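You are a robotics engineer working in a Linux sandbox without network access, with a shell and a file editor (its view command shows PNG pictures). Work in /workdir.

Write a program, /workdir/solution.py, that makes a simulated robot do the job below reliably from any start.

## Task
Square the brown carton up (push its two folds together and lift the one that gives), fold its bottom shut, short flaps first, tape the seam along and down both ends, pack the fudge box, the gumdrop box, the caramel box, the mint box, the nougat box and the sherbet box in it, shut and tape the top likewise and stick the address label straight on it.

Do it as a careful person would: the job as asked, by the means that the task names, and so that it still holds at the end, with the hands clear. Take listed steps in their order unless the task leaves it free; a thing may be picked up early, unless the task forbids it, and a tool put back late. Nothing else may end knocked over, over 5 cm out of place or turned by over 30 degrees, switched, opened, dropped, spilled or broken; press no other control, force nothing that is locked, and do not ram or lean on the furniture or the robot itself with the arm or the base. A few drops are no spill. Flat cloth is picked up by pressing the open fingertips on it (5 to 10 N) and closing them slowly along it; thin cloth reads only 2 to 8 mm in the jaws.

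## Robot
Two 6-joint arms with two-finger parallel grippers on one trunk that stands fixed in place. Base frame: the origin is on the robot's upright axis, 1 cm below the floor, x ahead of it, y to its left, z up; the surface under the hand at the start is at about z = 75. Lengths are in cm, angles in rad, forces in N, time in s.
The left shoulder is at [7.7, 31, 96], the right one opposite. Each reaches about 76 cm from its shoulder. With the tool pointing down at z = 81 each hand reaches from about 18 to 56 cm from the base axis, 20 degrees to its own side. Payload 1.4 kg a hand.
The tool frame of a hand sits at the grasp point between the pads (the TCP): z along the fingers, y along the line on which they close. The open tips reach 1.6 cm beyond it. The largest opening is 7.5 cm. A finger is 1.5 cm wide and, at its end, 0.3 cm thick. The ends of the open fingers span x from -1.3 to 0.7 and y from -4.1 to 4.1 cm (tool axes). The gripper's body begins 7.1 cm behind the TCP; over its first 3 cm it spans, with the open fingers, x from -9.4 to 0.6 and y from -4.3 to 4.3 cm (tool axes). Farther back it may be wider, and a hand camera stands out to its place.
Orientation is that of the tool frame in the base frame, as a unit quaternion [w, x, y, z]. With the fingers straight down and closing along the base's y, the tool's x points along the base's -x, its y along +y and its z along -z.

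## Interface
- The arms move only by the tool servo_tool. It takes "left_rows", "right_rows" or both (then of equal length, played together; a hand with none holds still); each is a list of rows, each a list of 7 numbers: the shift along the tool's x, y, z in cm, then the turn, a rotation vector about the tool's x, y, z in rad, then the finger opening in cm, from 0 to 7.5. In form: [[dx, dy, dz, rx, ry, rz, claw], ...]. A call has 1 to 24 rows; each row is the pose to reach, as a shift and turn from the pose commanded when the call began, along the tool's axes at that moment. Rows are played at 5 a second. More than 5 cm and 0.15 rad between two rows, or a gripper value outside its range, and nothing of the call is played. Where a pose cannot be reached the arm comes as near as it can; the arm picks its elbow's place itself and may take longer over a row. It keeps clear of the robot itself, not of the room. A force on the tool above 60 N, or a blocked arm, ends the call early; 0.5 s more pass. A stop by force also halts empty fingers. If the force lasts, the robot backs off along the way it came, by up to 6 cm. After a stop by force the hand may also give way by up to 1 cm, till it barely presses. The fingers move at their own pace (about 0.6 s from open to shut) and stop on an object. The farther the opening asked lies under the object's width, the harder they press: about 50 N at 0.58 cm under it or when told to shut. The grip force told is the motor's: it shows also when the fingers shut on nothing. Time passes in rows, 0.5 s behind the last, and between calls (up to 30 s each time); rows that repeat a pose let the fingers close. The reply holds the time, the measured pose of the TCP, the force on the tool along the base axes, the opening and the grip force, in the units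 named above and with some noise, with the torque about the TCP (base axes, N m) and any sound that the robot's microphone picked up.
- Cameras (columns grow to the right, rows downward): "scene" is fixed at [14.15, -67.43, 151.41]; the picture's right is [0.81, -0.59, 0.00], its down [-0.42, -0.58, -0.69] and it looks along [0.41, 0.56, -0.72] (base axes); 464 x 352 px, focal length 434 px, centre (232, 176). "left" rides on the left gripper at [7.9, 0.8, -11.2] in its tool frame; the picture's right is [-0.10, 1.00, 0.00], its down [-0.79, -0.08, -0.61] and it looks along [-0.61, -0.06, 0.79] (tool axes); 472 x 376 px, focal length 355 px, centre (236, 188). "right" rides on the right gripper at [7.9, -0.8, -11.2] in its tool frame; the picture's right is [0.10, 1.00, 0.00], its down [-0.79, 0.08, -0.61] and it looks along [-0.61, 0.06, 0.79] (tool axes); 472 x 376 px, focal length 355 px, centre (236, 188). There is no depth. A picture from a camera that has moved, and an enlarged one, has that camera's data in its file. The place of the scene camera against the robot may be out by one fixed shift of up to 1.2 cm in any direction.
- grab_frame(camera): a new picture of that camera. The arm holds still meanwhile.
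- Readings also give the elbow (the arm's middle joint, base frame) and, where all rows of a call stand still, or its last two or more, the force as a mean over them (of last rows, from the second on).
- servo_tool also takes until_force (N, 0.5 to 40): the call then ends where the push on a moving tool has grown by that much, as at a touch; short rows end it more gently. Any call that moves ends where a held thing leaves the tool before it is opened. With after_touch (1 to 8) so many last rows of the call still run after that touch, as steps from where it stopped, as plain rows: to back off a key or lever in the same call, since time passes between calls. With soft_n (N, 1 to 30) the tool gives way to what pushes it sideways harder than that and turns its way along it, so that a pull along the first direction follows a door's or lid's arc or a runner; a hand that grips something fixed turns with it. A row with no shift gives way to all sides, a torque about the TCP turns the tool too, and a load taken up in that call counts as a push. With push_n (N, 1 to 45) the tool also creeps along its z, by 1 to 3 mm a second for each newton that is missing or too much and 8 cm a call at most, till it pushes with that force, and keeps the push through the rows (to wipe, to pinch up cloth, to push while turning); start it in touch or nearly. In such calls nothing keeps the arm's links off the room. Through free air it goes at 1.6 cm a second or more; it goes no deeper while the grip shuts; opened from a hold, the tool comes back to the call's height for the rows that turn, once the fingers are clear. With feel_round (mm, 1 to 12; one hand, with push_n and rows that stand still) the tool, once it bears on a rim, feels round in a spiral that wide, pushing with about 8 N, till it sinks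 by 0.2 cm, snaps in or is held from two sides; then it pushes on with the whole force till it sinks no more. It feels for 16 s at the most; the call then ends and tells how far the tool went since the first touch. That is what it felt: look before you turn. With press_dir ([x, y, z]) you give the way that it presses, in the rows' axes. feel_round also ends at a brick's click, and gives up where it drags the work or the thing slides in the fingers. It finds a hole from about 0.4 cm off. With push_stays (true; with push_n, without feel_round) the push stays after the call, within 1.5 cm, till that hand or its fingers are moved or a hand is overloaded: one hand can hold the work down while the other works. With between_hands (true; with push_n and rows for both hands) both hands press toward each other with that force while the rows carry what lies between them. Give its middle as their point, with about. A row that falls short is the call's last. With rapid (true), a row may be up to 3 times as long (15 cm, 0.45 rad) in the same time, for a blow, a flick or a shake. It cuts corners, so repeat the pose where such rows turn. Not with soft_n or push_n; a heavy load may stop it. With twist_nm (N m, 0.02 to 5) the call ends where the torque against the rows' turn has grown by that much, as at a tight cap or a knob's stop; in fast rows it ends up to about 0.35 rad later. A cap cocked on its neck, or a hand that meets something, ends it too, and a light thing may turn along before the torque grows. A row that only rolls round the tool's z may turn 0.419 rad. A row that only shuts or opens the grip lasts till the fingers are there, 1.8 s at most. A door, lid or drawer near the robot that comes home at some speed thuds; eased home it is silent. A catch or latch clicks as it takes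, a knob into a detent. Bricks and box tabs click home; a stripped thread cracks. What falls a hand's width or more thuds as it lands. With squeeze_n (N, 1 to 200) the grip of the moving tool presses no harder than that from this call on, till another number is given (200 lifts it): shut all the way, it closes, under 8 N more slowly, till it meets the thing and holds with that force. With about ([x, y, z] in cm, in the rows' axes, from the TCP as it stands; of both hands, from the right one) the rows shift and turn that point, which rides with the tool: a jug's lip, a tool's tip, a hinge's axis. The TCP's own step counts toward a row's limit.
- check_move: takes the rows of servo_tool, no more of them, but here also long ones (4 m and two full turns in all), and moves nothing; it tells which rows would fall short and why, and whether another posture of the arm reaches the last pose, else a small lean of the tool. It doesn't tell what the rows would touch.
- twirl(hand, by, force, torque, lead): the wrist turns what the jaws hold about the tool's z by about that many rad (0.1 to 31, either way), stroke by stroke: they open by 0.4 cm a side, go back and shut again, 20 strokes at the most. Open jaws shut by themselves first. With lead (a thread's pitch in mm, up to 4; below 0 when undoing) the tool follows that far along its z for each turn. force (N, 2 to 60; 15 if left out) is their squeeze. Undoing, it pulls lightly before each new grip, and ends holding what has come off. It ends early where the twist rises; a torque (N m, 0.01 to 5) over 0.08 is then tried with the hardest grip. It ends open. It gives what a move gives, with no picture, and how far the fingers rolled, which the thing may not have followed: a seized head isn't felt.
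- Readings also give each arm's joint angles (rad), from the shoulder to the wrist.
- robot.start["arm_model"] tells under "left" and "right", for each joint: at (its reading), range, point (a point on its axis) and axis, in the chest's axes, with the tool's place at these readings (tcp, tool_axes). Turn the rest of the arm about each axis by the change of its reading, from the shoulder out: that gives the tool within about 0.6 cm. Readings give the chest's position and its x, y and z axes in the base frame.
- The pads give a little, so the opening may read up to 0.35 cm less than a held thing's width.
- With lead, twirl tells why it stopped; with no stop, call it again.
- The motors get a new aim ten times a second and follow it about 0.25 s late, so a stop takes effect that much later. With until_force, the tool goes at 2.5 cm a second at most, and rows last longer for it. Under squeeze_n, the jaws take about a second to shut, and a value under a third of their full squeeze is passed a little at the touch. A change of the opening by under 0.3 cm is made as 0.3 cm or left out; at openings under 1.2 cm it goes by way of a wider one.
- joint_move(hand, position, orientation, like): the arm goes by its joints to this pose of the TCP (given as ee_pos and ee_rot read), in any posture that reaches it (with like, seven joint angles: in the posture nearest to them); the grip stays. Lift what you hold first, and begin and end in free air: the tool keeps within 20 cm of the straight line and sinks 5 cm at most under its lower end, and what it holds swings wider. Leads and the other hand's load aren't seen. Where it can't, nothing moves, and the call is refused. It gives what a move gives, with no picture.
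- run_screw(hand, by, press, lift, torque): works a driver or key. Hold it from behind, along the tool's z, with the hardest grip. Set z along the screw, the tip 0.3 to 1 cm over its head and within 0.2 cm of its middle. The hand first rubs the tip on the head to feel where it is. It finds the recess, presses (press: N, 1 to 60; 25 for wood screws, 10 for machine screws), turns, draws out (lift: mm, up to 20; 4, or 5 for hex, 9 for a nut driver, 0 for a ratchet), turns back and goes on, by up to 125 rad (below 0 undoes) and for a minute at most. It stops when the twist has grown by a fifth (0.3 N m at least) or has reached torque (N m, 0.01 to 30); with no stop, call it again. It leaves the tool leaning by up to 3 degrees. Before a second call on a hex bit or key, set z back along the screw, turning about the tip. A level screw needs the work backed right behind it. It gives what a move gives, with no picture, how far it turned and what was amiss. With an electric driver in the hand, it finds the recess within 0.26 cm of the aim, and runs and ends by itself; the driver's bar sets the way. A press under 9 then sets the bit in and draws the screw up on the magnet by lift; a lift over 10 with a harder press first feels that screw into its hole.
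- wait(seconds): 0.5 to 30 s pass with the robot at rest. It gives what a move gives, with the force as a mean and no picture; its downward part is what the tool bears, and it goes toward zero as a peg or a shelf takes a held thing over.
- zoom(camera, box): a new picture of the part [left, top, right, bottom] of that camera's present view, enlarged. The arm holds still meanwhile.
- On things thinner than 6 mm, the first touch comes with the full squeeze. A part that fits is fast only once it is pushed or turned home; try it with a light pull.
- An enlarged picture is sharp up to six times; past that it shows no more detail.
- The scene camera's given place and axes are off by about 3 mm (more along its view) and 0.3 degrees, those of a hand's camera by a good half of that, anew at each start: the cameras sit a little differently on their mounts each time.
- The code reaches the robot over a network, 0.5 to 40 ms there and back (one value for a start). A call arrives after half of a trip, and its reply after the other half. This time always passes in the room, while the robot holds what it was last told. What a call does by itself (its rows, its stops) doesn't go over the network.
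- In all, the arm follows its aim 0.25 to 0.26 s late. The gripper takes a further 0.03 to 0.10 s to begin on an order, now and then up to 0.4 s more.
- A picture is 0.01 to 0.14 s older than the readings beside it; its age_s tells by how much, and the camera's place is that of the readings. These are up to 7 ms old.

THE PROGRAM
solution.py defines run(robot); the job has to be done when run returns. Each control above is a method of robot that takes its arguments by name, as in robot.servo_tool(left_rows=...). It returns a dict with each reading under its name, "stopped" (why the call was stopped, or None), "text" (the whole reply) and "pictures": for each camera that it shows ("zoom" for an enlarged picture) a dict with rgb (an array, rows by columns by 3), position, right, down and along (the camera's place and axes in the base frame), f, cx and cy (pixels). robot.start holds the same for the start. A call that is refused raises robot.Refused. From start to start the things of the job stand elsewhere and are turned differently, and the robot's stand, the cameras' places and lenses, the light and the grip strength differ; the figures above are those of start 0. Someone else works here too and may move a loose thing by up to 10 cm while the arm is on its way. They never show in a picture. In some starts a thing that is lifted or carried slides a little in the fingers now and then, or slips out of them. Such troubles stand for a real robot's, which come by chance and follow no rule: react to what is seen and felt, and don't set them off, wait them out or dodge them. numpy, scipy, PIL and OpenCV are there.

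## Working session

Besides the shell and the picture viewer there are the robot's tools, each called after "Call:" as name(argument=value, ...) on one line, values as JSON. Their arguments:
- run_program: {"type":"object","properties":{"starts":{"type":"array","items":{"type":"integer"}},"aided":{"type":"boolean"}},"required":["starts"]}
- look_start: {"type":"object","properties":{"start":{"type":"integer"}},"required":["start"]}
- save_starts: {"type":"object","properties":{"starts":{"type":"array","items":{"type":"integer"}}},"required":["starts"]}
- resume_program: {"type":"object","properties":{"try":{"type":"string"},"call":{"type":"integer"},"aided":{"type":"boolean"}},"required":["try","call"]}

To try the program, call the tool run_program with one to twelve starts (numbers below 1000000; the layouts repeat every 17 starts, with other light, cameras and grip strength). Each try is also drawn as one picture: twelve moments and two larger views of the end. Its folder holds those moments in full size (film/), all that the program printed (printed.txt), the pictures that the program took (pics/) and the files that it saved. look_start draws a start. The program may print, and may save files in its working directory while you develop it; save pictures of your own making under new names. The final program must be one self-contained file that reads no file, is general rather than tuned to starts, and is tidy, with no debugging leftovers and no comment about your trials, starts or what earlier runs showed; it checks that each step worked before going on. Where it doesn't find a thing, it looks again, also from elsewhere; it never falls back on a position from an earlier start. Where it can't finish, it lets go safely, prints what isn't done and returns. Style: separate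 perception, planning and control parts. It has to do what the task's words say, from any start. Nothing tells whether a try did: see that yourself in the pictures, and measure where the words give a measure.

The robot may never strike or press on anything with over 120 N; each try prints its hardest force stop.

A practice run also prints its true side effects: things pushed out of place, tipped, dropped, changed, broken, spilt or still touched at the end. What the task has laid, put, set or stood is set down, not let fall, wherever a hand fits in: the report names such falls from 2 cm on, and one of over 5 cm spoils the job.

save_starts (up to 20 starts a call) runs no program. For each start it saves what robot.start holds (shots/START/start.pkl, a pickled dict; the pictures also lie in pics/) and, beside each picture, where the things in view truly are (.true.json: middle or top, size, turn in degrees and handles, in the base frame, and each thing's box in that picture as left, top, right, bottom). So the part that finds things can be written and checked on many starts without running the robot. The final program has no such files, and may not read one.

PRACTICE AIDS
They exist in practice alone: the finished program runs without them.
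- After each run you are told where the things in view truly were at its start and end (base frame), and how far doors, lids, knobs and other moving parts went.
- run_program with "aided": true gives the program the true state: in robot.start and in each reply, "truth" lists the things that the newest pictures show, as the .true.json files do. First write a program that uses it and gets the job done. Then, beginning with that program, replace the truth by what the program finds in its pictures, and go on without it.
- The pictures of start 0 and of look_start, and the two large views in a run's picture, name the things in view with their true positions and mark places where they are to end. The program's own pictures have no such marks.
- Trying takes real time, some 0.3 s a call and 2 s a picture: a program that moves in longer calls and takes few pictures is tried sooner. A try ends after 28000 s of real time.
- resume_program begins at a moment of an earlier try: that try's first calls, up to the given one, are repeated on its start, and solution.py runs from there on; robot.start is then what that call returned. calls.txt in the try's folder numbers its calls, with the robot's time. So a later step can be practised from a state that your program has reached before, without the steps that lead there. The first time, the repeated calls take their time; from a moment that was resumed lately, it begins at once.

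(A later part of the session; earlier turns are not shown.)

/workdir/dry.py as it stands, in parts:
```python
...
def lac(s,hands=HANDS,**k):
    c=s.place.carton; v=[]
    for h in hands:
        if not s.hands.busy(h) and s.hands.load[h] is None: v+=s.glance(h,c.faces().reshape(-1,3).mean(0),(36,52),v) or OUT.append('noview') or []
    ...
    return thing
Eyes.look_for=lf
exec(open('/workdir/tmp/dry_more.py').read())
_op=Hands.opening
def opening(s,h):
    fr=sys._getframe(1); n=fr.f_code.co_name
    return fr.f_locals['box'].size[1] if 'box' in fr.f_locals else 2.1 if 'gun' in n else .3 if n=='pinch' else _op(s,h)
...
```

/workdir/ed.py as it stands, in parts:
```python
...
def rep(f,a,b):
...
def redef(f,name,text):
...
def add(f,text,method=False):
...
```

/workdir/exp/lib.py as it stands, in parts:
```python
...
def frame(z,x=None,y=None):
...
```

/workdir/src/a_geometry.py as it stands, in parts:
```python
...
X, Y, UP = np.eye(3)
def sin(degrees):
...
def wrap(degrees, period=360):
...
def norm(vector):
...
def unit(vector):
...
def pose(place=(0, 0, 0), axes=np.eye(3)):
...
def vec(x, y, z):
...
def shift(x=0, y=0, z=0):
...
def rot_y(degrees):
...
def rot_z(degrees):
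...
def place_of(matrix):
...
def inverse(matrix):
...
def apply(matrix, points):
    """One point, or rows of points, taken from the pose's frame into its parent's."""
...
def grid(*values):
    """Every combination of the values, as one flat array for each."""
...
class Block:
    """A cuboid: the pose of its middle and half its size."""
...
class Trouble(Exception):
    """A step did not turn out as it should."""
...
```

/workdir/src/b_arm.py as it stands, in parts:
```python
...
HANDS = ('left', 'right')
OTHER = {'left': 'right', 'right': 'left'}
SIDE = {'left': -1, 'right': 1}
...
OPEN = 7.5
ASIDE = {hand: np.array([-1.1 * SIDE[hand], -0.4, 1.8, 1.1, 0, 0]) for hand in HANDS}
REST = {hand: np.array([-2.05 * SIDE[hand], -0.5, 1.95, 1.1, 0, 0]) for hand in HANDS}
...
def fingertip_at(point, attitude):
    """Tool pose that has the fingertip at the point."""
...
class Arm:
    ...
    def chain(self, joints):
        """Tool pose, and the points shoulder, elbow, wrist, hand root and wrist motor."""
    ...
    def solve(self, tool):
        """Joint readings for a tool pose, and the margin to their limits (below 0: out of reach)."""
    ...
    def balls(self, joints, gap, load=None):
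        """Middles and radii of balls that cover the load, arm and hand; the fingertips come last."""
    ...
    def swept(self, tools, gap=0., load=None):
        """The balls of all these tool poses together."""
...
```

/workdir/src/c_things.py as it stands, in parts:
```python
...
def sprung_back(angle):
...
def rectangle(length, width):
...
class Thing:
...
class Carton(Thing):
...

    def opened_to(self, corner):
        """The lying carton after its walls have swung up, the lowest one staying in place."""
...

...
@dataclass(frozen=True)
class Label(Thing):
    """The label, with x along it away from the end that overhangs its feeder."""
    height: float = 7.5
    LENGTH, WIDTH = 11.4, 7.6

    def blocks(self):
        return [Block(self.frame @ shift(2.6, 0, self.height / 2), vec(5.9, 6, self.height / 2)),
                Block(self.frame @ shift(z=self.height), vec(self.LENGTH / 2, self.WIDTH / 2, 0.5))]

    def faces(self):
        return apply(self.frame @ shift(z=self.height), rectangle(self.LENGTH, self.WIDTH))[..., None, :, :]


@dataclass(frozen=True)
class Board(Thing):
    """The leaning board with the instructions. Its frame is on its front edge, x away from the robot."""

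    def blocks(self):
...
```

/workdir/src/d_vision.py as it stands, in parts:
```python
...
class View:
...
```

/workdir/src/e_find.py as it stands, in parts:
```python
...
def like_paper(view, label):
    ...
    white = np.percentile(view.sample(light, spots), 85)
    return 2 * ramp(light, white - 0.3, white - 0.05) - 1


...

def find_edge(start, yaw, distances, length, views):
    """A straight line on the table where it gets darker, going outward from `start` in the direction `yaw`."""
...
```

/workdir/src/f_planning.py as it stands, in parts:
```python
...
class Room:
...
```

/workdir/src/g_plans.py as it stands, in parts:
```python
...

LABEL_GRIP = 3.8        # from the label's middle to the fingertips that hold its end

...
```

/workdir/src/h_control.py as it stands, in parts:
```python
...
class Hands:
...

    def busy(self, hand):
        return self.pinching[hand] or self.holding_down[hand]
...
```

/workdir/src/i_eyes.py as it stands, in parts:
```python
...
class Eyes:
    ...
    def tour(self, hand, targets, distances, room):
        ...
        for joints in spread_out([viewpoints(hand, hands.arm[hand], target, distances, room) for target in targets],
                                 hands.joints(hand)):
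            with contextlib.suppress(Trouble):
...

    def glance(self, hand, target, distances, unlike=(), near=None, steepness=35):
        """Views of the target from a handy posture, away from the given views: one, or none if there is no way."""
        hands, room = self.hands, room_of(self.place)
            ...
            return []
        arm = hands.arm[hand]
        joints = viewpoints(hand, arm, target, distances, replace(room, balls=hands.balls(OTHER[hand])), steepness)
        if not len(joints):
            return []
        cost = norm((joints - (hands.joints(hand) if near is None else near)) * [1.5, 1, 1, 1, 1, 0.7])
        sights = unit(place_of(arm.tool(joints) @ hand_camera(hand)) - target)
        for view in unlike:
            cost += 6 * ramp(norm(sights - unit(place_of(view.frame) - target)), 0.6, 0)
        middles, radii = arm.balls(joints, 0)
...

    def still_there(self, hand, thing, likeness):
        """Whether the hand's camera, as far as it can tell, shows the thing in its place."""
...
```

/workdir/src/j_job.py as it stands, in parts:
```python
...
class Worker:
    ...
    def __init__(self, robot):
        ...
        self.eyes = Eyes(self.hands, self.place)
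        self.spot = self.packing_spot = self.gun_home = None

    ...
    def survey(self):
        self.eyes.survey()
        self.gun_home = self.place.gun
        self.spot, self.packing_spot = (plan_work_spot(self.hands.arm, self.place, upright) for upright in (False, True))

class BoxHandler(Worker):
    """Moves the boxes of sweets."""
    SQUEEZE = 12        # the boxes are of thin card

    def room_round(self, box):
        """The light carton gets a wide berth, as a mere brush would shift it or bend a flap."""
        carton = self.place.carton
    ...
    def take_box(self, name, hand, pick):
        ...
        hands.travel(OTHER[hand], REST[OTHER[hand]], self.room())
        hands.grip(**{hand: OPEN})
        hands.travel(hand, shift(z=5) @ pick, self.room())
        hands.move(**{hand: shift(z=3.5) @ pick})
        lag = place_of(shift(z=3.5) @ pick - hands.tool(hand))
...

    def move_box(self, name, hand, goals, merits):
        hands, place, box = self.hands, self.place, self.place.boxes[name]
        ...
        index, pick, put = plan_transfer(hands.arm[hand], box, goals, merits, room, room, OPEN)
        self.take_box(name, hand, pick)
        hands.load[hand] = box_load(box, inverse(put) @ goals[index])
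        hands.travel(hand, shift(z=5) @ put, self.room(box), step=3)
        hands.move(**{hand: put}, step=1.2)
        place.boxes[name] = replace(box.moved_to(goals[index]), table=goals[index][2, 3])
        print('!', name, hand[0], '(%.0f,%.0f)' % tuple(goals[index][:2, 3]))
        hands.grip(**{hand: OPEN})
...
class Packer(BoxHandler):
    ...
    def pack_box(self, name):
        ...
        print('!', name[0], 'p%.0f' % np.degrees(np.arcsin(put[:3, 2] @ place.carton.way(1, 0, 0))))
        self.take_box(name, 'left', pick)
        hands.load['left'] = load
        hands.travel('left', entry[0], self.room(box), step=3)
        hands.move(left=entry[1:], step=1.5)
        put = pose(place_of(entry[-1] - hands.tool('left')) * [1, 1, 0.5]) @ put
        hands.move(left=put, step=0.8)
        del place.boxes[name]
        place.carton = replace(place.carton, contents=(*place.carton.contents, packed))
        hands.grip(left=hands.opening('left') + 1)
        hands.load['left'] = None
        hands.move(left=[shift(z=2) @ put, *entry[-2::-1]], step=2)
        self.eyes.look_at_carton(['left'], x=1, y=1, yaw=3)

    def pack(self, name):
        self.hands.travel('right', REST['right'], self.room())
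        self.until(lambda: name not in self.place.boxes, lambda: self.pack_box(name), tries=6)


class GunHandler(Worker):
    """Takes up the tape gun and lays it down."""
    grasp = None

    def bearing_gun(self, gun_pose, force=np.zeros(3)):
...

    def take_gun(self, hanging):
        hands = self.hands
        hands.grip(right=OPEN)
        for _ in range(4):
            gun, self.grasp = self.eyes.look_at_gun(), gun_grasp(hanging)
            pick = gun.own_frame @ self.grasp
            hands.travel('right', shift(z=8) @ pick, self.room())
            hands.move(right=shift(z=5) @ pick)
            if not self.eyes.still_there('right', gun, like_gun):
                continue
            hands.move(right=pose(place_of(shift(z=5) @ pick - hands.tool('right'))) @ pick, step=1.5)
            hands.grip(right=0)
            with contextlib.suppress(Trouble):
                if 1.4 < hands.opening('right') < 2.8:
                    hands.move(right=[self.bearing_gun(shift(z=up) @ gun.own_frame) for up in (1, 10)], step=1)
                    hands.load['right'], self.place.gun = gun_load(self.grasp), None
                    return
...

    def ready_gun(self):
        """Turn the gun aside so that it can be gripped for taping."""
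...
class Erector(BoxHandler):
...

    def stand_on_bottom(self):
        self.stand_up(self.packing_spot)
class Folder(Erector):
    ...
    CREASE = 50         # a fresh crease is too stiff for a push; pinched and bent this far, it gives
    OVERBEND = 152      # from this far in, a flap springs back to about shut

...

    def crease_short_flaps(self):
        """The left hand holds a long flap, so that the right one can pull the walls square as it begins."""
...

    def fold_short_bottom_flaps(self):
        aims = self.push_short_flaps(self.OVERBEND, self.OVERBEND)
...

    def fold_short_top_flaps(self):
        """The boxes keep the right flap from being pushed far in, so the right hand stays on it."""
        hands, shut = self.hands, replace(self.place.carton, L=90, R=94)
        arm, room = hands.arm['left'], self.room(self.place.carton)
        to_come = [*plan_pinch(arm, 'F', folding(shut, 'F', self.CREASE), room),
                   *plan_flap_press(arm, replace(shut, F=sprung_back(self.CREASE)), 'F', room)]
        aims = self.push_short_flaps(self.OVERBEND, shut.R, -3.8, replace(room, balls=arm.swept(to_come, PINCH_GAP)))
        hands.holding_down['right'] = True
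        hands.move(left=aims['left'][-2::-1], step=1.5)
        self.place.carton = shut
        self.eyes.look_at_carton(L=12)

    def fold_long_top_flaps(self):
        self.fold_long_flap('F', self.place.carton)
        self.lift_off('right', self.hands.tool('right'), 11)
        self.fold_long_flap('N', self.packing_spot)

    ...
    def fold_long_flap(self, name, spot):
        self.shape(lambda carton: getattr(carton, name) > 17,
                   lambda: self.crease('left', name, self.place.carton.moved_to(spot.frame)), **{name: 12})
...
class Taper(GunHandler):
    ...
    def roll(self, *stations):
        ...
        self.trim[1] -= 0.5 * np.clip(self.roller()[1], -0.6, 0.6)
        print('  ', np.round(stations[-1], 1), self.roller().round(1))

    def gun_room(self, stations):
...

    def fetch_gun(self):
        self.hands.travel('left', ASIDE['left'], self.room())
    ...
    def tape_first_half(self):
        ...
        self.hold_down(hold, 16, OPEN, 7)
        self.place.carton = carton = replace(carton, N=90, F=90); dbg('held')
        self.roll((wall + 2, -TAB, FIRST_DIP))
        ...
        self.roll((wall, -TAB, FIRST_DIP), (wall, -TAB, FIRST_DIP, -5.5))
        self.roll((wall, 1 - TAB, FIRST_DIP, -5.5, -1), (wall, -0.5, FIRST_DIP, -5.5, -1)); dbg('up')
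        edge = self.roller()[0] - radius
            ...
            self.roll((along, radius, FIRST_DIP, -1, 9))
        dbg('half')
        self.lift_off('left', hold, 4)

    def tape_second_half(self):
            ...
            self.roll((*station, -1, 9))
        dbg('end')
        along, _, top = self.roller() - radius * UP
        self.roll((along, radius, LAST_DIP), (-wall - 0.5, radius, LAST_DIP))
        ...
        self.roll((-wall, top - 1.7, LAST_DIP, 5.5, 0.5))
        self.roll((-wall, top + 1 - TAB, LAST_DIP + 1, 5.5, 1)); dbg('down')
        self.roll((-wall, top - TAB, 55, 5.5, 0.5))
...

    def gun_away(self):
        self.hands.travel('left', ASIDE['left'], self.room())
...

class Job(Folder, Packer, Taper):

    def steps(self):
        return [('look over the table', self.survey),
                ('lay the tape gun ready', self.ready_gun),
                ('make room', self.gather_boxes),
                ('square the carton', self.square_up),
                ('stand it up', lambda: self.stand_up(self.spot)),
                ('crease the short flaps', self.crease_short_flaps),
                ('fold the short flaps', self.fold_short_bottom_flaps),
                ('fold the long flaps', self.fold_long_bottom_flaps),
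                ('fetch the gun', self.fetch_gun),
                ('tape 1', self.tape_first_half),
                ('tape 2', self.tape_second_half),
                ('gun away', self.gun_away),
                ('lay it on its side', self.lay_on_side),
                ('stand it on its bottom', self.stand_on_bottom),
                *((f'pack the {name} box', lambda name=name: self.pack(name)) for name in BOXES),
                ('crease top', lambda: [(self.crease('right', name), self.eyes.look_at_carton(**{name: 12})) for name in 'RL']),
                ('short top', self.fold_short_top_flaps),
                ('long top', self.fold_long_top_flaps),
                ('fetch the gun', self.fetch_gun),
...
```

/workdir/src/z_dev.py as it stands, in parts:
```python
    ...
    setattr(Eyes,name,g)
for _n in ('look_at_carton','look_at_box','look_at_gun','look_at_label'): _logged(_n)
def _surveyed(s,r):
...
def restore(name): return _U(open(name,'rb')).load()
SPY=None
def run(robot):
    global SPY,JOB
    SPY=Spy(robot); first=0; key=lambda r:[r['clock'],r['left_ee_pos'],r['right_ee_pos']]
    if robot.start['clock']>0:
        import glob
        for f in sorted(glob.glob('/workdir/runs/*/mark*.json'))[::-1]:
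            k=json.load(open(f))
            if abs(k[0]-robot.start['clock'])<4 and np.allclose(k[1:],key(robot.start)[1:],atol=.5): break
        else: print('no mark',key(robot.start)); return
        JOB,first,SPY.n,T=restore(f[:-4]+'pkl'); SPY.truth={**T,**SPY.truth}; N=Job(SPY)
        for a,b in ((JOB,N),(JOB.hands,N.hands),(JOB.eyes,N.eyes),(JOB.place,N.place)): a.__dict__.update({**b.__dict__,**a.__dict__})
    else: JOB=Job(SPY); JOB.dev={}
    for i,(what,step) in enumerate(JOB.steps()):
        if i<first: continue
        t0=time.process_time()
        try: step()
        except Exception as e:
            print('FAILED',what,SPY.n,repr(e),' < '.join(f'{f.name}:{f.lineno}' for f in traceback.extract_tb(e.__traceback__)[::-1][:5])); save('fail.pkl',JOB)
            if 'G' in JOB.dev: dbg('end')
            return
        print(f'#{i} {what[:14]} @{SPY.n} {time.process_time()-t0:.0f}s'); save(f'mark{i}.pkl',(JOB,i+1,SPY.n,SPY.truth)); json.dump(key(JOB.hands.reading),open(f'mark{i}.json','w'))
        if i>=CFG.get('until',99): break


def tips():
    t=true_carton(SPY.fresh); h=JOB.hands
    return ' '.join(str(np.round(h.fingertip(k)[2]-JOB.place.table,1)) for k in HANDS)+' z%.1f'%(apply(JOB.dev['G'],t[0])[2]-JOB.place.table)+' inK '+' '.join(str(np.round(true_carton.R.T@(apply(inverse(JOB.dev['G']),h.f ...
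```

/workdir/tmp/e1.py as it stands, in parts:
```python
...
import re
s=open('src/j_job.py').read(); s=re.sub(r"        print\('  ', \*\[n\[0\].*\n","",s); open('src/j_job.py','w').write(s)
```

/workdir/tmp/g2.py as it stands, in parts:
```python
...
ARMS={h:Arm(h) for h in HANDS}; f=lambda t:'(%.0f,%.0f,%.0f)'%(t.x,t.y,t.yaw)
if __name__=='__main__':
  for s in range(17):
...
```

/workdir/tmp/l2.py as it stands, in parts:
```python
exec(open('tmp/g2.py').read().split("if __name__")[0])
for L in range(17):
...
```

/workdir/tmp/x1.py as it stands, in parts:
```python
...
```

```bash
cd /workdir && export PYTHONPATH=$PYTHONPATH:. OMP_NUM_THREADS=1 OPENBLAS_NUM_THREADS=1 && cp -r src tmp/src_073 && python3 - <<'E'
from ed import *
# --- label model / perception
redef('c_','Label','''class Label(Thing):
    """The label, with x along it away from the end that overhangs its feeder. That end may be bent up."""
    height: float = 7.5
    bent: float = 0.
    LENGTH, WIDTH = 11.4, 7.6

    face = property(lambda self: self.frame @ shift(z=self.height))

    def blocks(self):
        """The feeder, and the label on it."""
        return [Block(self.frame @ shift(2.6, 0, self.height / 2), vec(5.9, 6, self.height / 2)),
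                Block(self.face, vec(self.LENGTH / 2, self.WIDTH / 2, 0.5))]

    def faces(self):
        halves = self.face @ shift(self.LENGTH / 4), self.face @ rot_y(self.bent) @ shift(-self.LENGTH / 4)
        return apply(np.stack(np.broadcast_arrays(*halves), -3), rectangle(self.LENGTH / 2, self.WIDTH))
''')
rep('e_',"    return 2 * ramp(light, white - 0.3, white - 0.05) - 1\n","    return 2 * ramp(light, white - 0.3, white - 0.05) * ramp(norm(view.tint), 0.35, 0.2) - 1\n")
rep('e_',"def find_edge(",'''def find_laid_label(expected, views):
    return fit_seed(expected, dict(x=1.2, y=1.2, yaw=6, bent=0.1 + expected.bent / 3), views,
                    lambda view: like_paper(view, expected))[0]


def tape_depths(carton, views):
    """How much deeper the brown is on the seam's line than beside it: up the right end, along the top, down the left.

    It is NaN where no view shows it.
    """
    downs = np.array([3.5, 2.5, 1.5])
    points = np.vstack([vec(carton.end, 0, carton.top - downs), vec(np.linspace(10.5, -10.5, 8), 0, carton.top),
                        vec(-carton.end, 0, carton.top - downs[::-1])])
    normals = np.repeat([X, UP, -X], (3, 8, 3), 0) @ carton.frame[:3, :3].T
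    points = apply(carton.frame, points[:, None] + vec(0, [-1, -0.6, 0.6, 1, -6, -5, 5, 6], 0))
    total, weights = np.zeros((2, len(points)))
    for view in views:
        pixels = view.project(points)
        depth = view.sample(view.tint, pixels) @ unit(view.brown)
        shown = (view.shows(pixels) & ~view.sample(view.hidden, pixels) & (depth > 0.15)).all(1)
        weight = shown * ramp((unit(place_of(view.frame) - points[:, 0]) * normals).sum(1), 0.25, 0.7)
        total, weights = total + weight * (depth[:, :4].mean(1) - depth[:, 4:].mean(1)), weights + weight
    return total / np.where(weights > 0.1, weights, np.nan)


def find_edge(''')
rep('i_',"    def still_there(",'''    def look_at_laid_label(self, expected):
        middle, views = place_of(expected.face), []
        for _ in range(2):
            views += self.glance('left', middle, (24, 36), views, steepness=50)
            label = find_laid_label(expected, views + [self.close_up(middle, 26)])
            if label:
                return label
        raise Trouble('the label is not on the carton')

    def look_at_tape(self):
        """Whether tape shows wherever the seam's line can be seen."""
        carton = self.place.carton
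        views = [self.close_up(carton.point(0, 0, carton.top - 3), 36)]
        for hand in HANDS:
            outward = carton.way(SIDE[hand], 0, 0)
            views += self.glance(hand, carton.point(SIDE[hand] * 8, 0, carton.top), (25, 42), steepness=15, side=outward + 0.7 * UP)
        depths = tape_depths(carton, views)
        print('   tape', np.round(depths * 100))
        return not (depths < 0.08).any()

    def still_there(''')
rep('i_',"unlike=(), near=None, steepness=35):","unlike=(), steepness=35, side=None):")
rep('i_','''from a handy posture, away from the given views: one, or none if there is no way."""''','''from a handy posture: one, or none if there is no way.

        If it can, the camera keeps away from the views `unlike`, and on the given `side` of the target.
        """''')
rep('i_',"(hands.joints(hand) if near is None else near))","hands.joints(hand))")
rep('i_',"        for view in unlike:\n","        if side is not None:\n            cost += 8 * norm(sights - unit(side))\n        for view in unlike:\n")
# --- label plans
s=open('src/g_plans.py').read(); open('src/g_plans.py','w').write(s[:s.index('LABEL_GRIP = 3.8')])
add('g_','''LABEL_FREE = 9.5        # how much of the label sticks out of the fingers
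LABEL_PIN = 4.4         # from its middle to where it is pressed on first


def label_pinch(face, tilt, slant, flip):
    """The tool with a label's end between its pads, bent up by the tilt."""
    tip = fingertip_at(vec(0, -1.6 * sin(slant), 0), rot_z(slant) @ rot_y(90) @ rot_z(90 + flip))
    return face @ shift(Label.LENGTH / 2 - LABEL_FREE) @ rot_y(tilt) @ tip


def peeling(label, pinch, heights):
    """The pinch at these heights over a label, whose far end stays in place until it hangs free."""
    ahead = LABEL_FREE - np.sqrt(LABEL_FREE ** 2 - np.minimum(heights, 0.65 * LABEL_FREE) ** 2)
    return pose(label.way(ahead, 0, heights)) @ pinch


def plan_labelling(arms, place):
    """The label as it is to lie beside the seam, the right hand's pinch at the feeder and there, and the left one's pin."""
    label, carton = place.label, place.carton
    tilt, slant, flip, turn, half = grid([20, 25, 30, 35], np.arange(-60, 61, 7.5), [0, 180], [0, 180], [-1, 1])
    x, y, _ = carton.point(0, half * 0.24 * carton.width, 0).T
    goals = Label(x, y, place.table, carton.yaw + turn, height=carton.top)
    picks, puts = label_pinch(label.face, tilt, slant, flip), label_pinch(goals.face, tilt, slant, flip)
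    paths = [np.stack([end @ shift(z=-4), end, shift(z=8) @ end], 1) for end in (picks, shift(z=0.8) @ puts)]
    rooms = room_of(place, label).plus(label.blocks()[:1]), room_of(place)
    comfort = np.minimum(*(rate_paths(arms['right'], path, room, 0) for path, room in zip(paths, rooms)))
    merit = np.minimum(comfort, 0.15) - 0.006 * tilt - 0.002 * np.abs(slant)
    while True:
        best = best_of(merit, 'bring the label onto the carton')
        room = replace(room_of(place), balls=arms['right'].swept(paths[1][best, :2], 2))
        with contextlib.suppress(NoWay):
            pin, = plan_touch(arms['left'], [goals.face[best] @ shift(LABEL_PIN)], room, -8 * UP, slippery=True)
            return goals.moved_to(goals.frame[best]), picks[best], puts[best], pin
        merit[best] = -np.inf
''')
# --- worker
redef('j_','persist','''    def persist(self, act):
        """The same for an action that checks itself."""
        results = []
        self.until(lambda: results, lambda: results.append(act()))
''')
redef('j_','let_go','''    def let_go(self, which=HANDS):
        """Stop pushing, open the fingers and draw the hands back. A hand that still carries something keeps it."""
        hands = self.hands
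        for hand in which:
            if hands.load[hand] is None:
                with contextlib.suppress(Trouble):
                    hands.move(**{hand: hands.tool(hand)})
                    if hands.opening(hand) > 0.1 or hands.pinching[hand]:
                        hands.grip(**{hand: min(OPEN, hands.opening(hand) + 3)})
                    hands.draw_back(hand, 6, UP - 2 * hands.tool(hand)[:3, 2])
                hands.pinching[hand] = hands.holding_down[hand] = False
''')
rep('j_','''for upright in (False, True))

class BoxHandler''','''for upright in (False, True))

    def clear_hands(self):
        for hand in HANDS:
            self.hands.travel(hand, REST[hand], self.room())


class BoxHandler''')
# --- boxes
rep('j_',"    def move_box(",'''    @contextlib.contextmanager
    def carrying_box(self, name, hand, pick, load):
        """After trouble on the way the box is put back or, if it has slipped out, expected under the hand."""
        hands, box = self.hands, self.place.boxes[name]
        self.take_box(name, hand, pick)
        hands.load[hand] = load
        try:
            yield
        except Trouble:
            if hands.holds(hand):
                hands.travel(hand, shift(z=5) @ pick, self.room(box), step=3)
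                hands.move(**{hand: pick}, step=1.2)
            else:
                x, y, _ = place_of(hands.tool(hand))
                self.place.boxes[name] = replace(box, x=x, y=y, table=self.place.table)
            hands.load[hand] = None
            raise
        hands.load[hand] = None

    def move_box(''')
rep('j_','''        self.take_box(name, hand, pick)
        hands.load[hand] = box_load(box, inverse(put) @ goals[index])
        hands.travel(hand, shift(z=5) @ put, self.room(box), step=3)
        hands.move(**{hand: put}, step=1.2)
''','''        with self.carrying_box(name, hand, pick, box_load(box, inverse(put) @ goals[index])):
            hands.travel(hand, shift(z=5) @ put, self.room(box), step=3)
            hands.move(**{hand: put}, step=1.2)
''')
rep('j_','''        hands.grip(**{hand: OPEN})
        hands.load[hand] = None
''','''        hands.grip(**{hand: OPEN})
''')
rep('j_','''        self.take_box(name, 'left', pick)
        hands.load['left'] = load
        hands.travel('left', entry[0], self.room(box), step=3)
        hands.move(left=entry[1:], step=1.5)
        put = pose(place_of(entry[-1] - hands.tool('left')) * [1, 1, 0.5]) @ put
        hands.move(left=put, step=0.8)
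        del place.boxes[name]
        place.carton = replace(place.carton, contents=(*place.carton.contents, packed))
        hands.grip(left=hands.opening('left') + 1)
        hands.load['left'] = None
''','''        with self.carrying_box(name, 'left', pick, load):
            hands.travel('left', entry[0], self.room(box), step=3)
            hands.move(left=entry[1:], step=1.5)
            put = pose(place_of(entry[-1] - hands.tool('left')) * [1, 1, 0.5]) @ put
            hands.move(left=put, step=0.8)
        place.boxes[name] = replace(box.moved_to(place.carton.frame @ packed.frame), table=place.table + packed.table)
        hands.grip(left=hands.opening('left') + 1)
''')
rep('j_','''        self.eyes.look_at_carton(['left'], x=1, y=1, yaw=3)
''','')
redef('j_','pack','''    def pack(self, name):
        place = self.place
        self.until(lambda: place.carton.holds(place.boxes[name]), lambda: self.pack_box(name), tries=6)
        box = place.boxes.pop(name)
        place.carton = replace(place.carton, contents=(*place.carton.contents, packing_place(place.carton, box)))
        self.eyes.look_at_carton(['left'], x=1, y=1, yaw=3)
''')
rep('c_',"    def opened_to(",'''    def holds(self, box):
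        return (np.abs(apply(inverse(self.frame), box.place))[:2] < (self.length / 2, self.width / 2)).all()

    def opened_to(''')
rep('h_',"    def busy(",'''    def holds(self, hand):
        """Whether something thick is still between the shut fingers."""
        self.wait(1)
        return self.opening(hand) > 1

    def busy(''')
# --- gun
redef('j_','take_gun','''    def take_gun(self, hanging):
        hands = self.hands
        hands.grip(right=OPEN)
        gun, self.grasp = self.eyes.look_at_gun(), gun_grasp(hanging)
        pick = gun.own_frame @ self.grasp
        hands.travel('right', shift(z=8) @ pick, self.room())
        hands.move(right=shift(z=5) @ pick)
        if not self.eyes.still_there('right', gun, like_gun):
            raise Trouble('the tape gun has been moved')
        hands.move(right=pose(place_of(shift(z=5) @ pick - hands.tool('right'))) @ pick, step=1.5)
        hands.grip(right=0)
        if not 1.4 < hands.opening('right') < 2.8:
            raise Trouble('the tape gun is not well in the hand')
        hands.move(right=[self.bearing_gun(shift(z=up) @ gun.own_frame) for up in (1, 10)], step=1)
        hands.load['right'], self.place.gun = gun_load(self.grasp), None
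''')
redef('j_','ready_gun','''    @contextlib.contextmanager
    def carrying_gun(self, hanging, goal):
        """Take up the gun, and lay it at the goal afterwards, also after trouble."""
        hands = self.hands
        self.persist(lambda: self.take_gun(hanging))
        try:
            yield
            self.lay_gun(goal)
        except Trouble:
            self.let_go(['left'])
            if hands.load['right'] is not None and hands.holds('right'):
                hands.draw_back('right', 8, UP)
                self.lay_gun(goal)
            elif not self.place.gun:
                hands.load['right'], self.place.gun = None, goal.moved_to(hands.tool('right') @ inverse(self.grasp))
            raise

    def move_gun(self, goal):
        with self.carrying_gun(False, goal):
            pass

    def ready_gun(self):
        """Turn the gun aside so that it can be gripped for taping."""
        self.gun_home = self.eyes.look_at_gun()
        self.gun_rest = plan_gun_rest(self.hands.arm['right'], self.place, self.spot)
        self.persist(lambda: self.move_gun(self.gun_rest))

    def return_gun(self):
        self.persist(lambda: self.move_gun(self.gun_home))
''')
rep('j_',"    grasp = None\n","    grasp = gun_home = gun_rest = None\n")
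rep('j_',"self.spot = self.packing_spot = self.gun_home = None","self.spot = self.packing_spot = None")
rep('j_',"        self.gun_home = self.place.gun\n","")
redef('j_','fetch_gun','')
redef('j_','gun_away','''    def lay_strip(self):
        hands, self.trim = self.hands, np.zeros(3)
        hands.travel('left', ASIDE['left'], self.room())
        with self.carrying_gun(True, self.gun_rest):
            hands.travel('right', self.roller_aim(self.place.carton.end + 6, -TAB, FIRST_DIP), self.room(), step=3)
            self.tape_first_half()
            self.tape_second_half()
            hands.travel('left', ASIDE['left'], self.room())

    def tape(self):
        self.shape(lambda carton: min(carton.N, carton.F) > 80 and self.eyes.look_at_tape(), self.lay_strip, N=14, F=14)


class Labeller(Worker):
    """Sticks the label on the carton's top. Its glue takes only where it is pressed."""
    RUB = 7

    def take_label(self, pick):
        hands, label = self.hands, self.place.label
        hands.grip(right=4)
        hands.travel('right', pose(label.way(-4.5, 0, 0)) @ pick, self.room())
        if not self.eyes.still_there('right', label, lambda view: like_paper(view, label)):
            raise Trouble('the label has been moved')
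        hands.move(right=pick, step=1)
        hands.pinch('right')
        hands.move(right=peeling(label, pick, [2, 4, 6, 9.5]), step=0.6)

    def lay_label(self, goal, put):
        """Unroll it from its far end, again if it comes to lie askew; gives it as it lies, and the pinch."""
        hands, heights = self.hands, [8.5, 6.2, 5, 4, 3, 2, 1]
        self.give_way('left', [put])
        hands.travel('right', peeling(goal, put, heights[0] + 2), self.room().plus(self.place.carton.blocks(), spare=5), step=3)
        for tries_left in (2, 1, 0):
            hands.move(right=peeling(goal, put, heights), step=0.6)
            label = self.eyes.look_at_laid_label(replace(goal, bent=18))
            if label.is_near(goal, 1, 2.5) or not tries_left:
                return replace(label, bent=0), put
            hands.move(right=peeling(goal, put, heights[::-1]), step=0.6)
            put = goal.frame @ inverse(label.frame) @ put

    def rub(self, label, tool, *spots):
        """Come down on the label with the left fingertip, stroke through the spots and lift off."""
        hands = self.hands
        tools = fingertip_at(label.point(*np.transpose(spots), label.height), tool)
        hands.move(left=[*([] if hands.holding_down['left'] else [shift(z=1.8) @ tools[0]]),
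                         *hands.pressing('left', tools[[0, *range(len(tools)), -1]], -self.RUB * UP), shift(z=1.8) @ tools[-1]], step=0.8)
        hands.holding_down['left'] = False

    def stick_label(self):
        hands = self.hands
        self.eyes.look_at_carton()
        self.eyes.look_at_label()
        goal, pick, put, pin = plan_labelling(hands.arm, self.place)
        self.take_label(pick)
        label, put = self.lay_label(goal, put)
        self.hold_down(fingertip_at(label.point(LABEL_PIN, 0, label.height), pin), 10, 0, 4)
        hands.gap['right'], hands.pinching['right'] = 1.4, False
        hands.move(right=pose(label.way([0, 0, 0, -2, -4, -4], 0, [1.3, 1.5, 1.5, 1.8, 2.5, 6])) @ put, step=0.5)
        hands.travel('right', ASIDE['right'], self.room())
        self.rub(label, pin, (LABEL_PIN, 0), (-6, 0))
        return label

    def rub_label_on(self, label):
        hands = self.hands
        label = self.eyes.look_at_laid_label(label)
        corners = label.face @ pose(rectangle(label.LENGTH, label.WIDTH))
        tool = plan_touch(hands.arm['left'], corners, self.room(), -self.RUB * UP, slippery=True)[0]
        hands.travel('left', fingertip_at(label.point(LABEL_PIN, 0, label.height + 4), tool), self.room())
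        for across in (1.5, -1.5, 3, -3):
            self.rub(label, tool, (5, 0), (5, across), (-6, across))
        hands.draw_back('left', 4, UP)

    def label(self):
        label = self.persist(self.stick_label)
        self.persist(lambda: self.rub_label_on(label))
        if abs(wrap(self.eyes.look_at_laid_label(label).yaw - self.eyes.look_at_carton().yaw, 180)) > 6:
            raise Trouble('the label is askew')
''')
redef('j_','persist','''    def persist(self, act):
        """The same for an action that checks itself; gives its result."""
        results = []
        self.until(lambda: results, lambda: results.append(act()))
        return results[0]
''')
for a in ("; dbg('held')","; dbg('up')","; dbg('down')","        dbg('half')\n","        dbg('end')\n","        print('  ', np.round(stations[-1], 1), self.roller().round(1))\n"):
    s=open('src/j_job.py').read(); assert a in s,a; open('src/j_job.py','w').write(s.replace(a,''))
s=open('src/j_job.py').read(); open('src/j_job.py','w').write('\n'.join(l for l in s.split('\n') if "print('!" not in l))
rep('j_',"class Job(Folder, Packer, Taper):","class Job(Folder, Packer, Taper, Labeller):")
E
grep -n "look_at_carton" src/j_job.py
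```

```text
46:        self.until(lambda: done(self.place.carton), act, lambda: self.eyes.look_at_carton(**spread))
229:        self.eyes.look_at_carton(['left'], x=1, y=1, yaw=3)
377:        self.eyes.look_at_carton(x=3, y=3)
410:        self.eyes.look_at_carton(x=3, y=3, yaw=8, corner=6, F=8)
428:        self.eyes.look_at_carton(x=3, y=3, yaw=6)
468:        self.eyes.look_at_carton(corner=4, R=15)
470:        self.eyes.look_at_carton(corner=4, L=15)
500:        self.eyes.look_at_carton(L=12, R=12)
512:        self.eyes.look_at_carton(L=12)
655:        self.eyes.look_at_carton()
680:        if abs(wrap(self.eyes.look_at_laid_label(label).yaw - self.eyes.look_at_carton().yaw, 180)) > 6:
702:                ('crease top', lambda: [(self.crease('right', name), self.eyes.look_at_carton(**{name: 12})) for name in 'RL']),
```

```bash
cd /workdir && export PYTHONPATH=$PYTHONPATH:. OMP_NUM_THREADS=1 OPENBLAS_NUM_THREADS=1 && python3 - <<'E'
from ed import *
redef('j_','crease_short_flaps','''    def crease_and_square(self):
        """The left hand holds a long flap, so that the right one can pull the walls square as it begins on its flap."""
        carton, arms = self.place.carton, self.hands.arm
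        square = carton.opened_to(90)
        room = self.room(carton)
        room = replace(room, balls=arms['right'].swept(self.plan_crease('right', 'R', square, room), PINCH_GAP))
        clear, = self.take_flap('left', plan_pinch(arms['left'], 'F', [(np.eye(4), carton)], room))
        self.crease('right', 'R', square)
        self.hands.unpinch('left', clear)
''')
redef('j_','fold_short_bottom_flaps','''    def shut_short_flaps(self):
        aims = self.push_short_flaps(self.OVERBEND, self.OVERBEND)
        self.hands.move(**{hand: aims[hand][-2::-1] for hand in HANDS}, step=1.5)
        self.place.carton = replace(self.place.carton, corner=90, L=90, R=90)

    def fold_short_bottom_flaps(self):
        self.shape(lambda carton: carton.R > self.CREASED, self.crease_and_square, corner=4, R=15)
        self.shape(lambda carton: carton.L > self.CREASED, lambda: self.crease('right', 'L'), corner=4, L=15)
        self.shape(lambda carton: min(carton.L, carton.R) > 80, self.shut_short_flaps, L=12, R=12)
''')
rep('j_','''    def fold_short_top_flaps(self):
        """The boxes''','''    def shut_and_hold_short_flaps(self):
        """The boxes''')
rep('j_','''        self.place.carton = shut
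        self.eyes.look_at_carton(L=12)
''','''        self.place.carton = shut

    def fold_short_top_flaps(self):
        self.shape(lambda carton: carton.R > self.CREASED, lambda: self.crease('right', 'R'), R=12)
        self.shape(lambda carton: carton.L > self.CREASED, lambda: self.crease('right', 'L'), L=12)
        self.shape(lambda carton: carton.L > 75 and self.hands.holding_down['right'], self.shut_and_hold_short_flaps, L=12)
''')
rep('j_','''        hands, shut = self.hands, replace(self.place.carton, L=90, R=94)
''','''        hands, shut = self.hands, replace(self.place.carton, L=90, R=94)
        if hands.holding_down['right']:
            self.lift_off('right', hands.tool('right'), 11)
            self.place.carton = replace(self.place.carton, R=sprung_back(shut.R))
''')
rep('j_',"getattr(carton, name) > 17,","getattr(carton, name) > self.CREASED,")
rep('j_',"    OVERBEND = 152 ","    CREASED = 15        # it then stays bent by more than this\n    OVERBEND = 152 ")
redef('j_','steps','''    def steps(self):
        return [('look over the table', self.survey),
                ('lay the tape gun ready', self.ready_gun),
                ('make room for the carton', self.gather_boxes),
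                ('square the carton up', self.square_up),
                ('stand it bottom up', lambda: self.stand_up(self.spot)),
                ('fold the short bottom flaps', self.fold_short_bottom_flaps),
                ('fold the long bottom flaps', self.fold_long_bottom_flaps),
                ('tape the bottom', self.tape),
                ('lay the carton on its side', self.lay_on_side),
                ('stand it on its bottom', lambda: self.stand_up(self.packing_spot)),
                *((f'pack the {name} box', lambda name=name: self.pack(name)) for name in BOXES),
                ('fold the short top flaps', self.fold_short_top_flaps),
                ('fold the long top flaps', self.fold_long_top_flaps),
                ('tape the top', self.tape),
                ('stick the label on', self.label),
                ('put the tape gun back', self.return_gun),
                ('take the hands clear', self.clear_hands)]
''')
redef('j_','stand_on_bottom','')
# dev harness: log to file, summary only on stdout
rep('z_',"SPY=None\n","""SPY=None
import builtins
def print(*a,**k):
    if SPY is None or CFG.get('loud') or str(a[0]).startswith(('FAILED','Trying','END','no mark')): builtins.print(*([f'{SPY.n}'] if SPY and str(a[0]).startswith('Trying') else []),*a,**k)
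    if SPY is not None: builtins.print(*a,**k,file=open('log.txt','a'))
def summary():
    T=SPY.truth; J=JOB; dbg('',40); t=true_carton(SPY.fresh) or true_carton(T); l=T['address label']; g=T.get('red tape gun'); g0=J.dev.get('gun0')
    print('END',tc(),'label',np.round(apply(inverse(pose(t[0])@rot_z(t[1])),l['centre']),1),'%.1f'%wrap(l['yaw']+90-t[1],180),l['foot_top_z'],'gun',g0 and (np.subtract(g['centre'],g0['centre']).round(1),g['yaw']-g0['yaw']))
def gun_in_hand(tag):
    J=JOB; h=J.hands; dbg('',50,h.tool('right')[:3,3]-8*UP); t=SPY.fresh.get('red tape gun')
    if t and 'handles' in t:
        F=inverse(h.tool('right')@inverse(J.grasp))@J.dev['G']; print('  ',SPY.n,tag,'gun centre',(apply(F,t['centre'])-[15.35,1.69,0]).round(1),'handle',apply(F,t['handles'][0]).round(1),'roller',J.roller().round(1),tc())
def _around(cls,name,before=None,after=None):
    f=getattr(cls,name)
    def g(s,*a,**k):
        on=SPY is not None and 'G' in JOB.dev
        if on and before: before(s,*a)
        r=f(s,*a,**k)
        if on and after: after(s,r,*a)
        return r
    setattr(cls,name,g)
_around(Taper,'tape_first_half',lambda s:gun_in_hand('start'),lambda s,r:gun_in_hand('half'))
_around(Taper,'tape_second_half',None,lambda s,r:gun_in_hand('end'))
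_around(Taper,'roll',None,lambda s,r,*st:print('     ',SPY.n,np.round(st[-1],1),s.roller().round(1)))
def _lab(s,l,*a):
    t=SPY.fresh.get('address label'); print('  ',SPY.n,'label (%.1f,%.1f,%.1f) b%.0f'%(l.x,l.y,l.yaw,l.bent),t and (apply(JOB.dev['G'],t['centre']).round(1),t['yaw']+90,t['foot_top_z']))
_around(Eyes,'look_at_laid_label',None,_lab); _around(Eyes,'look_at_label',None,_lab)
def _box(s,b,n):
    t=SPY.fresh.get(n+' box'); print('  ',SPY.n,n,'(%.1f,%.1f,%.0f)'%(b.x,b.y,b.yaw),b.size.round(1),t and ((place_of(b.middle)-apply(JOB.dev['G'],t['centre'])).round(1),round(wrap(b.yaw-t['yaw']-90,180)),t['size']))
_around(Eyes,'look_at_box',None,_box)
def _packed(s,r,n):
    c=true_carton(SPY.fresh)
    if c: print('  ',SPY.n,'in:',*[f"{k[0]}{np.round(apply(inverse(pose(c[0])@rot_z(c[1])),t['centre']),1)}{wrap(t['yaw']+90-c[1],180):.0f}/{t['tilt']}" for k in BOXES for t in [SPY.fresh.get(k+' box')] if t and k not in s.place.boxes])
_around(Packer,'pack',None,_packed)
""")
rep('z_',"        if i>=CFG.get('until',99): break\n","        if i>=CFG.get('until',99): return\n    if 'G' in JOB.dev: summary()\n")
rep('z_',"'look_at_gun','look_at_label')","'look_at_gun','look_at_label','look_at_laid_label','look_at_tape')")
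rep('z_',"c=s.place.carton\n    if t: m=","c=s.place.carton; JOB.dev['gun0']=SPY.truth.get('red tape gun')\n    if t: m=")
s=open('dry.py').read()
s=s.replace("Eyes.look_for=lf\n","""Eyes.look_for=lf
Eyes.close_up=lambda *a:None
S.find_laid_label=lambda e,v:e if len(v)>1 else OUT.append('noview laid') or e
S.tape_depths=lambda c,v:np.ones(1) if len(v)>2 else OUT.append('noview tape') or np.ones(1)
""")
open('dry.py','w').write(s)
E
./build && cat S.py | head -12 && time python3 dry.py
```

```text
import glob,pickle,json,time,sys,os
for _f in sorted(glob.glob('/workdir/src/[a-z]_*.py')): exec(compile(open(_f).read(),_f,'exec'))
from mont import mont
np.set_printoptions(precision=2,suppress=True,linewidth=170)
def shot(s):
    T={}
    for f in glob.glob(f'/workdir/shots/{s}/pics/*.true.json'):
        for t in json.load(open(f))['things']: T[t['name']]=t
    return pickle.load(open(f'/workdir/shots/{s}/start.pkl','rb')),T
def draw(view,things,base=None,col=(255,255,0)):
    im=np.clip(np.exp(view.level)-4,0,255).astype(np.uint8)[...,::-1].copy() if base is None else base
    if base is None: im[cv2.morphologyEx(view.hidden.astype(np.uint8),cv2.MORPH_GRADIENT,np.ones((2,2)))>0]=(255,0,255)
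0 (45,-12,-46) 17s noview laid
1 (44,-11,-42) 23s noview laid; ~no clear route for the arm; noview; FAILED stick the label on Trouble('no clear route for the arm') plan_route:95 < travel:125 < stick_label:668 < <lambda>:51 < until:35
2 (40,-5,-41) 18s noview laid
3 (42,-6,-40) 25s noview laid; ~no clear route for the arm; FAILED stick the label on Trouble('no clear route for the arm') plan_route:95 < travel:125 < stick_label:668 < <lambda>:51 < until:35
4 (42,-6,-40) 20s noview laid
5 (42,-6,-40) 40s noview laid; ~no clear route for the arm; noview; FAILED stick the label on Trouble('no clear route for the arm') plan_route:95 < travel:125 < stick_label:668 < <lambda>:51 < until:35
6 (42,-6,-40) 51s noview laid; ~no clear route for the arm; noview; noview Label; FAILED stick the label on Trouble('no clear route for the arm') plan_route:95 < travel:125 < take_label:630 < stick_label:663 < <lambda>:51
7 (40,-8,-43) 14s noview laid
8 (41,-6,-41) 15s noview laid
9 (45,-10,-42) 50s noview laid; ~no clear route for the arm; noview; noview Label; FAILED stick the label on Trouble('no clear route for the arm') plan_route:95 < travel:125 < take_label:630 < stick_label:663 < <lambda>:51
10 (45,-12,-46) 9s FAILED make room for the carton Trouble('it did not work in several tries') until:42 < gather_boxes:184 < one:37
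11 (41,-6,-41) 16s noview laid
12 (42,-6,-40) 18s noview laid
13 (42,-6,-40) 51s noview laid; ~no clear route for the arm; noview; noview Label; FAILED stick the label on Trouble('no clear route for the arm') plan_route:95 < travel:125 < take_label:630 < stick_label:663 < <lambda>:51
14 (45,-10,-44) 21s noview laid; ~no clear route for the arm; noview; FAILED stick the label on Trouble('no clear route for the arm') plan_route:95 < travel:125 < stick_label:668 < <lambda>:51 < until:35
15 (41,-6,-41) 13s noview laid
16 (42,-6,-40) 15s ~a pose is out of the left arm's reach; FAILED stick the label on Trouble("a pose is out of the left arm's reach") move:69 < rub:654 < stick_label:669 < <lambda>:51 < until:35
real	3m30.599s
user	6m24.282s
sys	0m25.824s
```

```bash
cd /workdir && export PYTHONPATH=$PYTHONPATH:. OMP_NUM_THREADS=1 OPENBLAS_NUM_THREADS=1 && python3 - <<'E'
from ed import *
rep('i_',"(24, 36), views, steepness=50)","(19, 34), views, steepness=25)")
redef('j_','rub','')
rep('j_','''        self.hold_down(fingertip_at(label.point(LABEL_PIN, 0, label.height), pin), 10, 0, 4)
''','''        pin = fingertip_at(label.point(LABEL_PIN, 0, label.height), pin)
        self.hold_down(pin, 8, 0, 4)
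''')
rep('j_','''        hands.travel('right', ASIDE['right'], self.room())
        self.rub(label, pin, (LABEL_PIN, 0), (-6, 0))
''','''        self.lift_off('left', pin, 4)
''')
redef('j_','rub_label_on','''    def rub_label_on(self, label):
        """Stroke it with the left fingertip, away from where it already sticks and from its middle line outward."""
        hands = self.hands
        self.clear_hands()
        label = self.eyes.look_at_laid_label(label)
        corners = label.face @ pose(rectangle(label.LENGTH + 1, label.WIDTH - 1))
        tool = plan_touch(hands.arm['left'], corners, self.room(), -self.RUB * UP, slippery=True)[0]
        hands.travel('left', fingertip_at(label.point(LABEL_PIN, 0, label.height + 4), tool), self.room())
        for across in (0, 1.5, -1.5, 3, -3):
            tools = fingertip_at(label.point([5, 5, 5, -6, -6], [0, 0, across, across, across], label.height), tool)
            above = shift(z=1.8) @ tools
            hands.move(left=[above[0], *hands.pressing('left', tools, -self.RUB * UP), above[-1]], step=0.9)
        hands.draw_back('left', 4, UP)
''')
E
./build && time python3 dry.py 1 6 13 16 3 14; cat tmp/p2.py | head -30
```

```text
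1 (44,-11,-42) 14s noview laid
6 (42,-6,-40) 14s noview laid
13 (42,-6,-40) 16s noview laid
16 (42,-6,-40) 14s 
3 (42,-6,-40) 16s noview laid
14 (45,-10,-44) 14s noview laid
from tmp.g2 import *
import cv2
from multiprocessing import Pool
def one(s):
    P=workplace(s); sp,pk=(plan_work_spot(ARMS,P,u) for u in (False,True)); q=plan_squaring_spot(P,sp)
    K=3.2; img=np.full((int(75*K),int(125*K),3),255,np.uint8); px=lambda p:np.int32(np.c_[(65-np.reshape(p,(-1,3))[:,1])*K,(90-np.reshape(p,(-1,3))[:,0])*K])
    def R(t,a,b,col,w=1): cv2.polylines(img,[px(apply(t.frame,rectangle(a,b)))],True,col,w)
    for e in P.edges+[P.board]: cv2.polylines(img,[px(e.point(0,np.array([-90,90]),0))],False,(0,0,0),1)
    R(P.carton,41,27,(0,100,200)); R(q,41,27,(200,200,200)); R(sp,24,17,(200,100,0)); R(pk,24,17,(200,0,200)); R(P.label,12,12,(0,0,0))
    for n,b in P.boxes.items():
        ok=''
        for h,room in (('left',room_of(P,b)),('right',room_of(P,b)),('left',room_of(P,b,P.carton).plus(pk.blocks(),spare=1.8))):
            try: plan_transfer(ARMS[h],b,b.frame[None],np.zeros(1),room,Room(0),OPEN); ok+='1'
            except Trouble as t: ok+='0' if 'hold' in str(t) else '1'
        R(b,*b.size[:2],(0,160,0) if ok[2]=='1' else (200,120,0) if ok[0]=='1' else (0,160,255) if ok[1]=='1' else (0,0,255),2); cv2.putText(img,n[0],tuple(px(b.place)[0]+[-4,4]),0,.4,(0,0,0))
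    cv2.putText(img,str(s),(5,20),0,.6,(0,0,0)); cv2.rectangle(img,(0,0),img.shape[1::-1],(0,0,0))
    return img
I=Pool(2).map(one,range(17)); I+=[I[0]*0]*3
cv2.imwrite('tmp/m.png',np.vstack([np.hstack(I[i:i+4]) for i in range(0,20,4)]))
real	0m43.643s
user	1m17.682s
sys	0m7.047s
```

```bash
cd /workdir && export PYTHONPATH=$PYTHONPATH:. OMP_NUM_THREADS=1 OPENBLAS_NUM_THREADS=1 && cat > tmp/l3.py <<'E'
exec(open('tmp/g2.py').read().split("if __name__")[0])
for L in (1,2,13):
    p=workplace(L); c=plan_work_spot(ARMS,p,True); c=replace(c,N=90,F=90,L=90,R=90); p.carton=c; p.boxes={}
    goal,pick,put,pin=plan_labelling(ARMS,p); put=shift(z=1)@put
    B=ARMS['right'].swept(put); room=room_of(p)
    print(np.array(ARMS['right'].chain(ARMS['right'].solve(put)[0])[1]).round(0).tolist())
    for r in (room,replace(room,balls=B)):
        print(len(viewpoints('left',ARMS['left'],place_of(goal.face),(19,34),r,25)))
    j=viewpoints('left',ARMS['left'],place_of(goal.face),(19,34),room,25); ap=replace(room,balls=B).apart(*ARMS['left'].balls(j,OPEN)); print(np.sort(ap.min(1))[-5:], ap[ap.min(1).argmax()].argmin())
E
python3 tmp/l3.py; python3 - <<'E'
import json,glob
print([tuple(round(v) for v in json.load(open(f))['position']) for f in glob.glob('/workdir/shots/*/pics/*scene.json')])
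E
```

```text
[[7.0, -28.0, 96.0], [15.0, -8.0, 112.0], [23.0, 13.0, 101.0], [24.0, 13.0, 93.0], [26.0, 19.0, 94.0]]
767
0
[7.2  7.55 7.95 8.33 8.52] 23
[[7.0, -28.0, 96.0], [14.0, -9.0, 112.0], [22.0, 12.0, 101.0], [22.0, 11.0, 94.0], [24.0, 17.0, 92.0]]
714
0
[6.45 6.73 7.15 7.79 8.76] 23
[[7.0, -28.0, 96.0], [16.0, -8.0, 110.0], [25.0, 13.0, 100.0], [25.0, 14.0, 92.0], [27.0, 19.0, 93.0]]
801
0
[7.53 7.64 8.   8.1  8.33] 23
[(11, 85, 139), (13, -96, 144), (0, 110, 156), (20, 62, 161), (1, -94, 169), (42, -83, 137), (-8, -107, 214), (-1, -73, 153), (-2, -106, 150), (24, -68, 162), (35, -75, 145), (-4, 109, 152), (35, 61, 166), (21, -80, 150), (14, -67, 151), (3, 39, 211), (11, -67, 167), (7, -96, 169), (32, 79, 136), (23, 82, 147), (4, 75, 197), (-18, 70, 225), (37, 96, 180), (-15, -103, 219), (22, -71, 148), (13, 68, 144), (9, -65, 152)]
```

```bash
cd /workdir && export PYTHONPATH=$PYTHONPATH:. OMP_NUM_THREADS=1 OPENBLAS_NUM_THREADS=1 && python3 - <<'E'
from ed import *
rep('i_',"""        arm = hands.arm[hand]
        joints = viewpoints(hand, arm, target, distances, replace(room, balls=hands.balls(OTHER[hand])), steepness)
""","""        arm, (middles, radii) = hands.arm[hand], hands.balls(OTHER[hand])
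        room = replace(room, balls=(middles, radii - 3.5 * hands.busy(OTHER[hand])))
        joints = viewpoints(hand, arm, target, distances, room, steepness)
""")
rep('i_',"        middle, views = place_of(expected.face), []\n","        middle, views = place_of(expected.face), [self.view('right')] if self.hands.pinching['right'] else []\n")
E
./build && time python3 dry.py 1 6 13 2 && cat > tmp/d10.py <<'E'
from tmp.g2 import *
J=restore('tmp/dry/fail10.pkl'); P=J.place
print(f(P.carton),f(J.spot),f(J.packing_spot),{n:f(b)+str(round(b.table-P.table,1)) for n,b in P.boxes.items()},[f(e) for e in P.edges])
print({n:f(b) for n,b in workplace(10).boxes.items()})
E
python3 tmp/d10.py
```

```text
1 (44,-11,-42) 14s 
6 (42,-6,-40) 14s 
13 (42,-6,-40) 15s 
2 (40,-5,-41) 15s 
(46,-20,-115) (45,-12,-46) (43,4,-30) {'fudge': '(40,36,-169)0.0', 'gumdrop': '(52,36,-172)0.0', 'caramel': '(60,29,-24)0.0', 'mint': '(42,26,174)0.0', 'nougat': '(48,-4,-39)0.9', 'sherbet': '(53,22,-17)0.0'} ['(29,0,180)', '(0,42,90)', '(0,-83,-90)']
{'fudge': '(37,8,97)', 'gumdrop': '(36,22,181)', 'caramel': '(64,17,75)', 'mint': '(59,8,197)', 'nougat': '(71,-18,-12)', 'sherbet': '(53,22,-17)'}
real	0m29.384s
user	0m52.421s
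sys	0m4.770s
```

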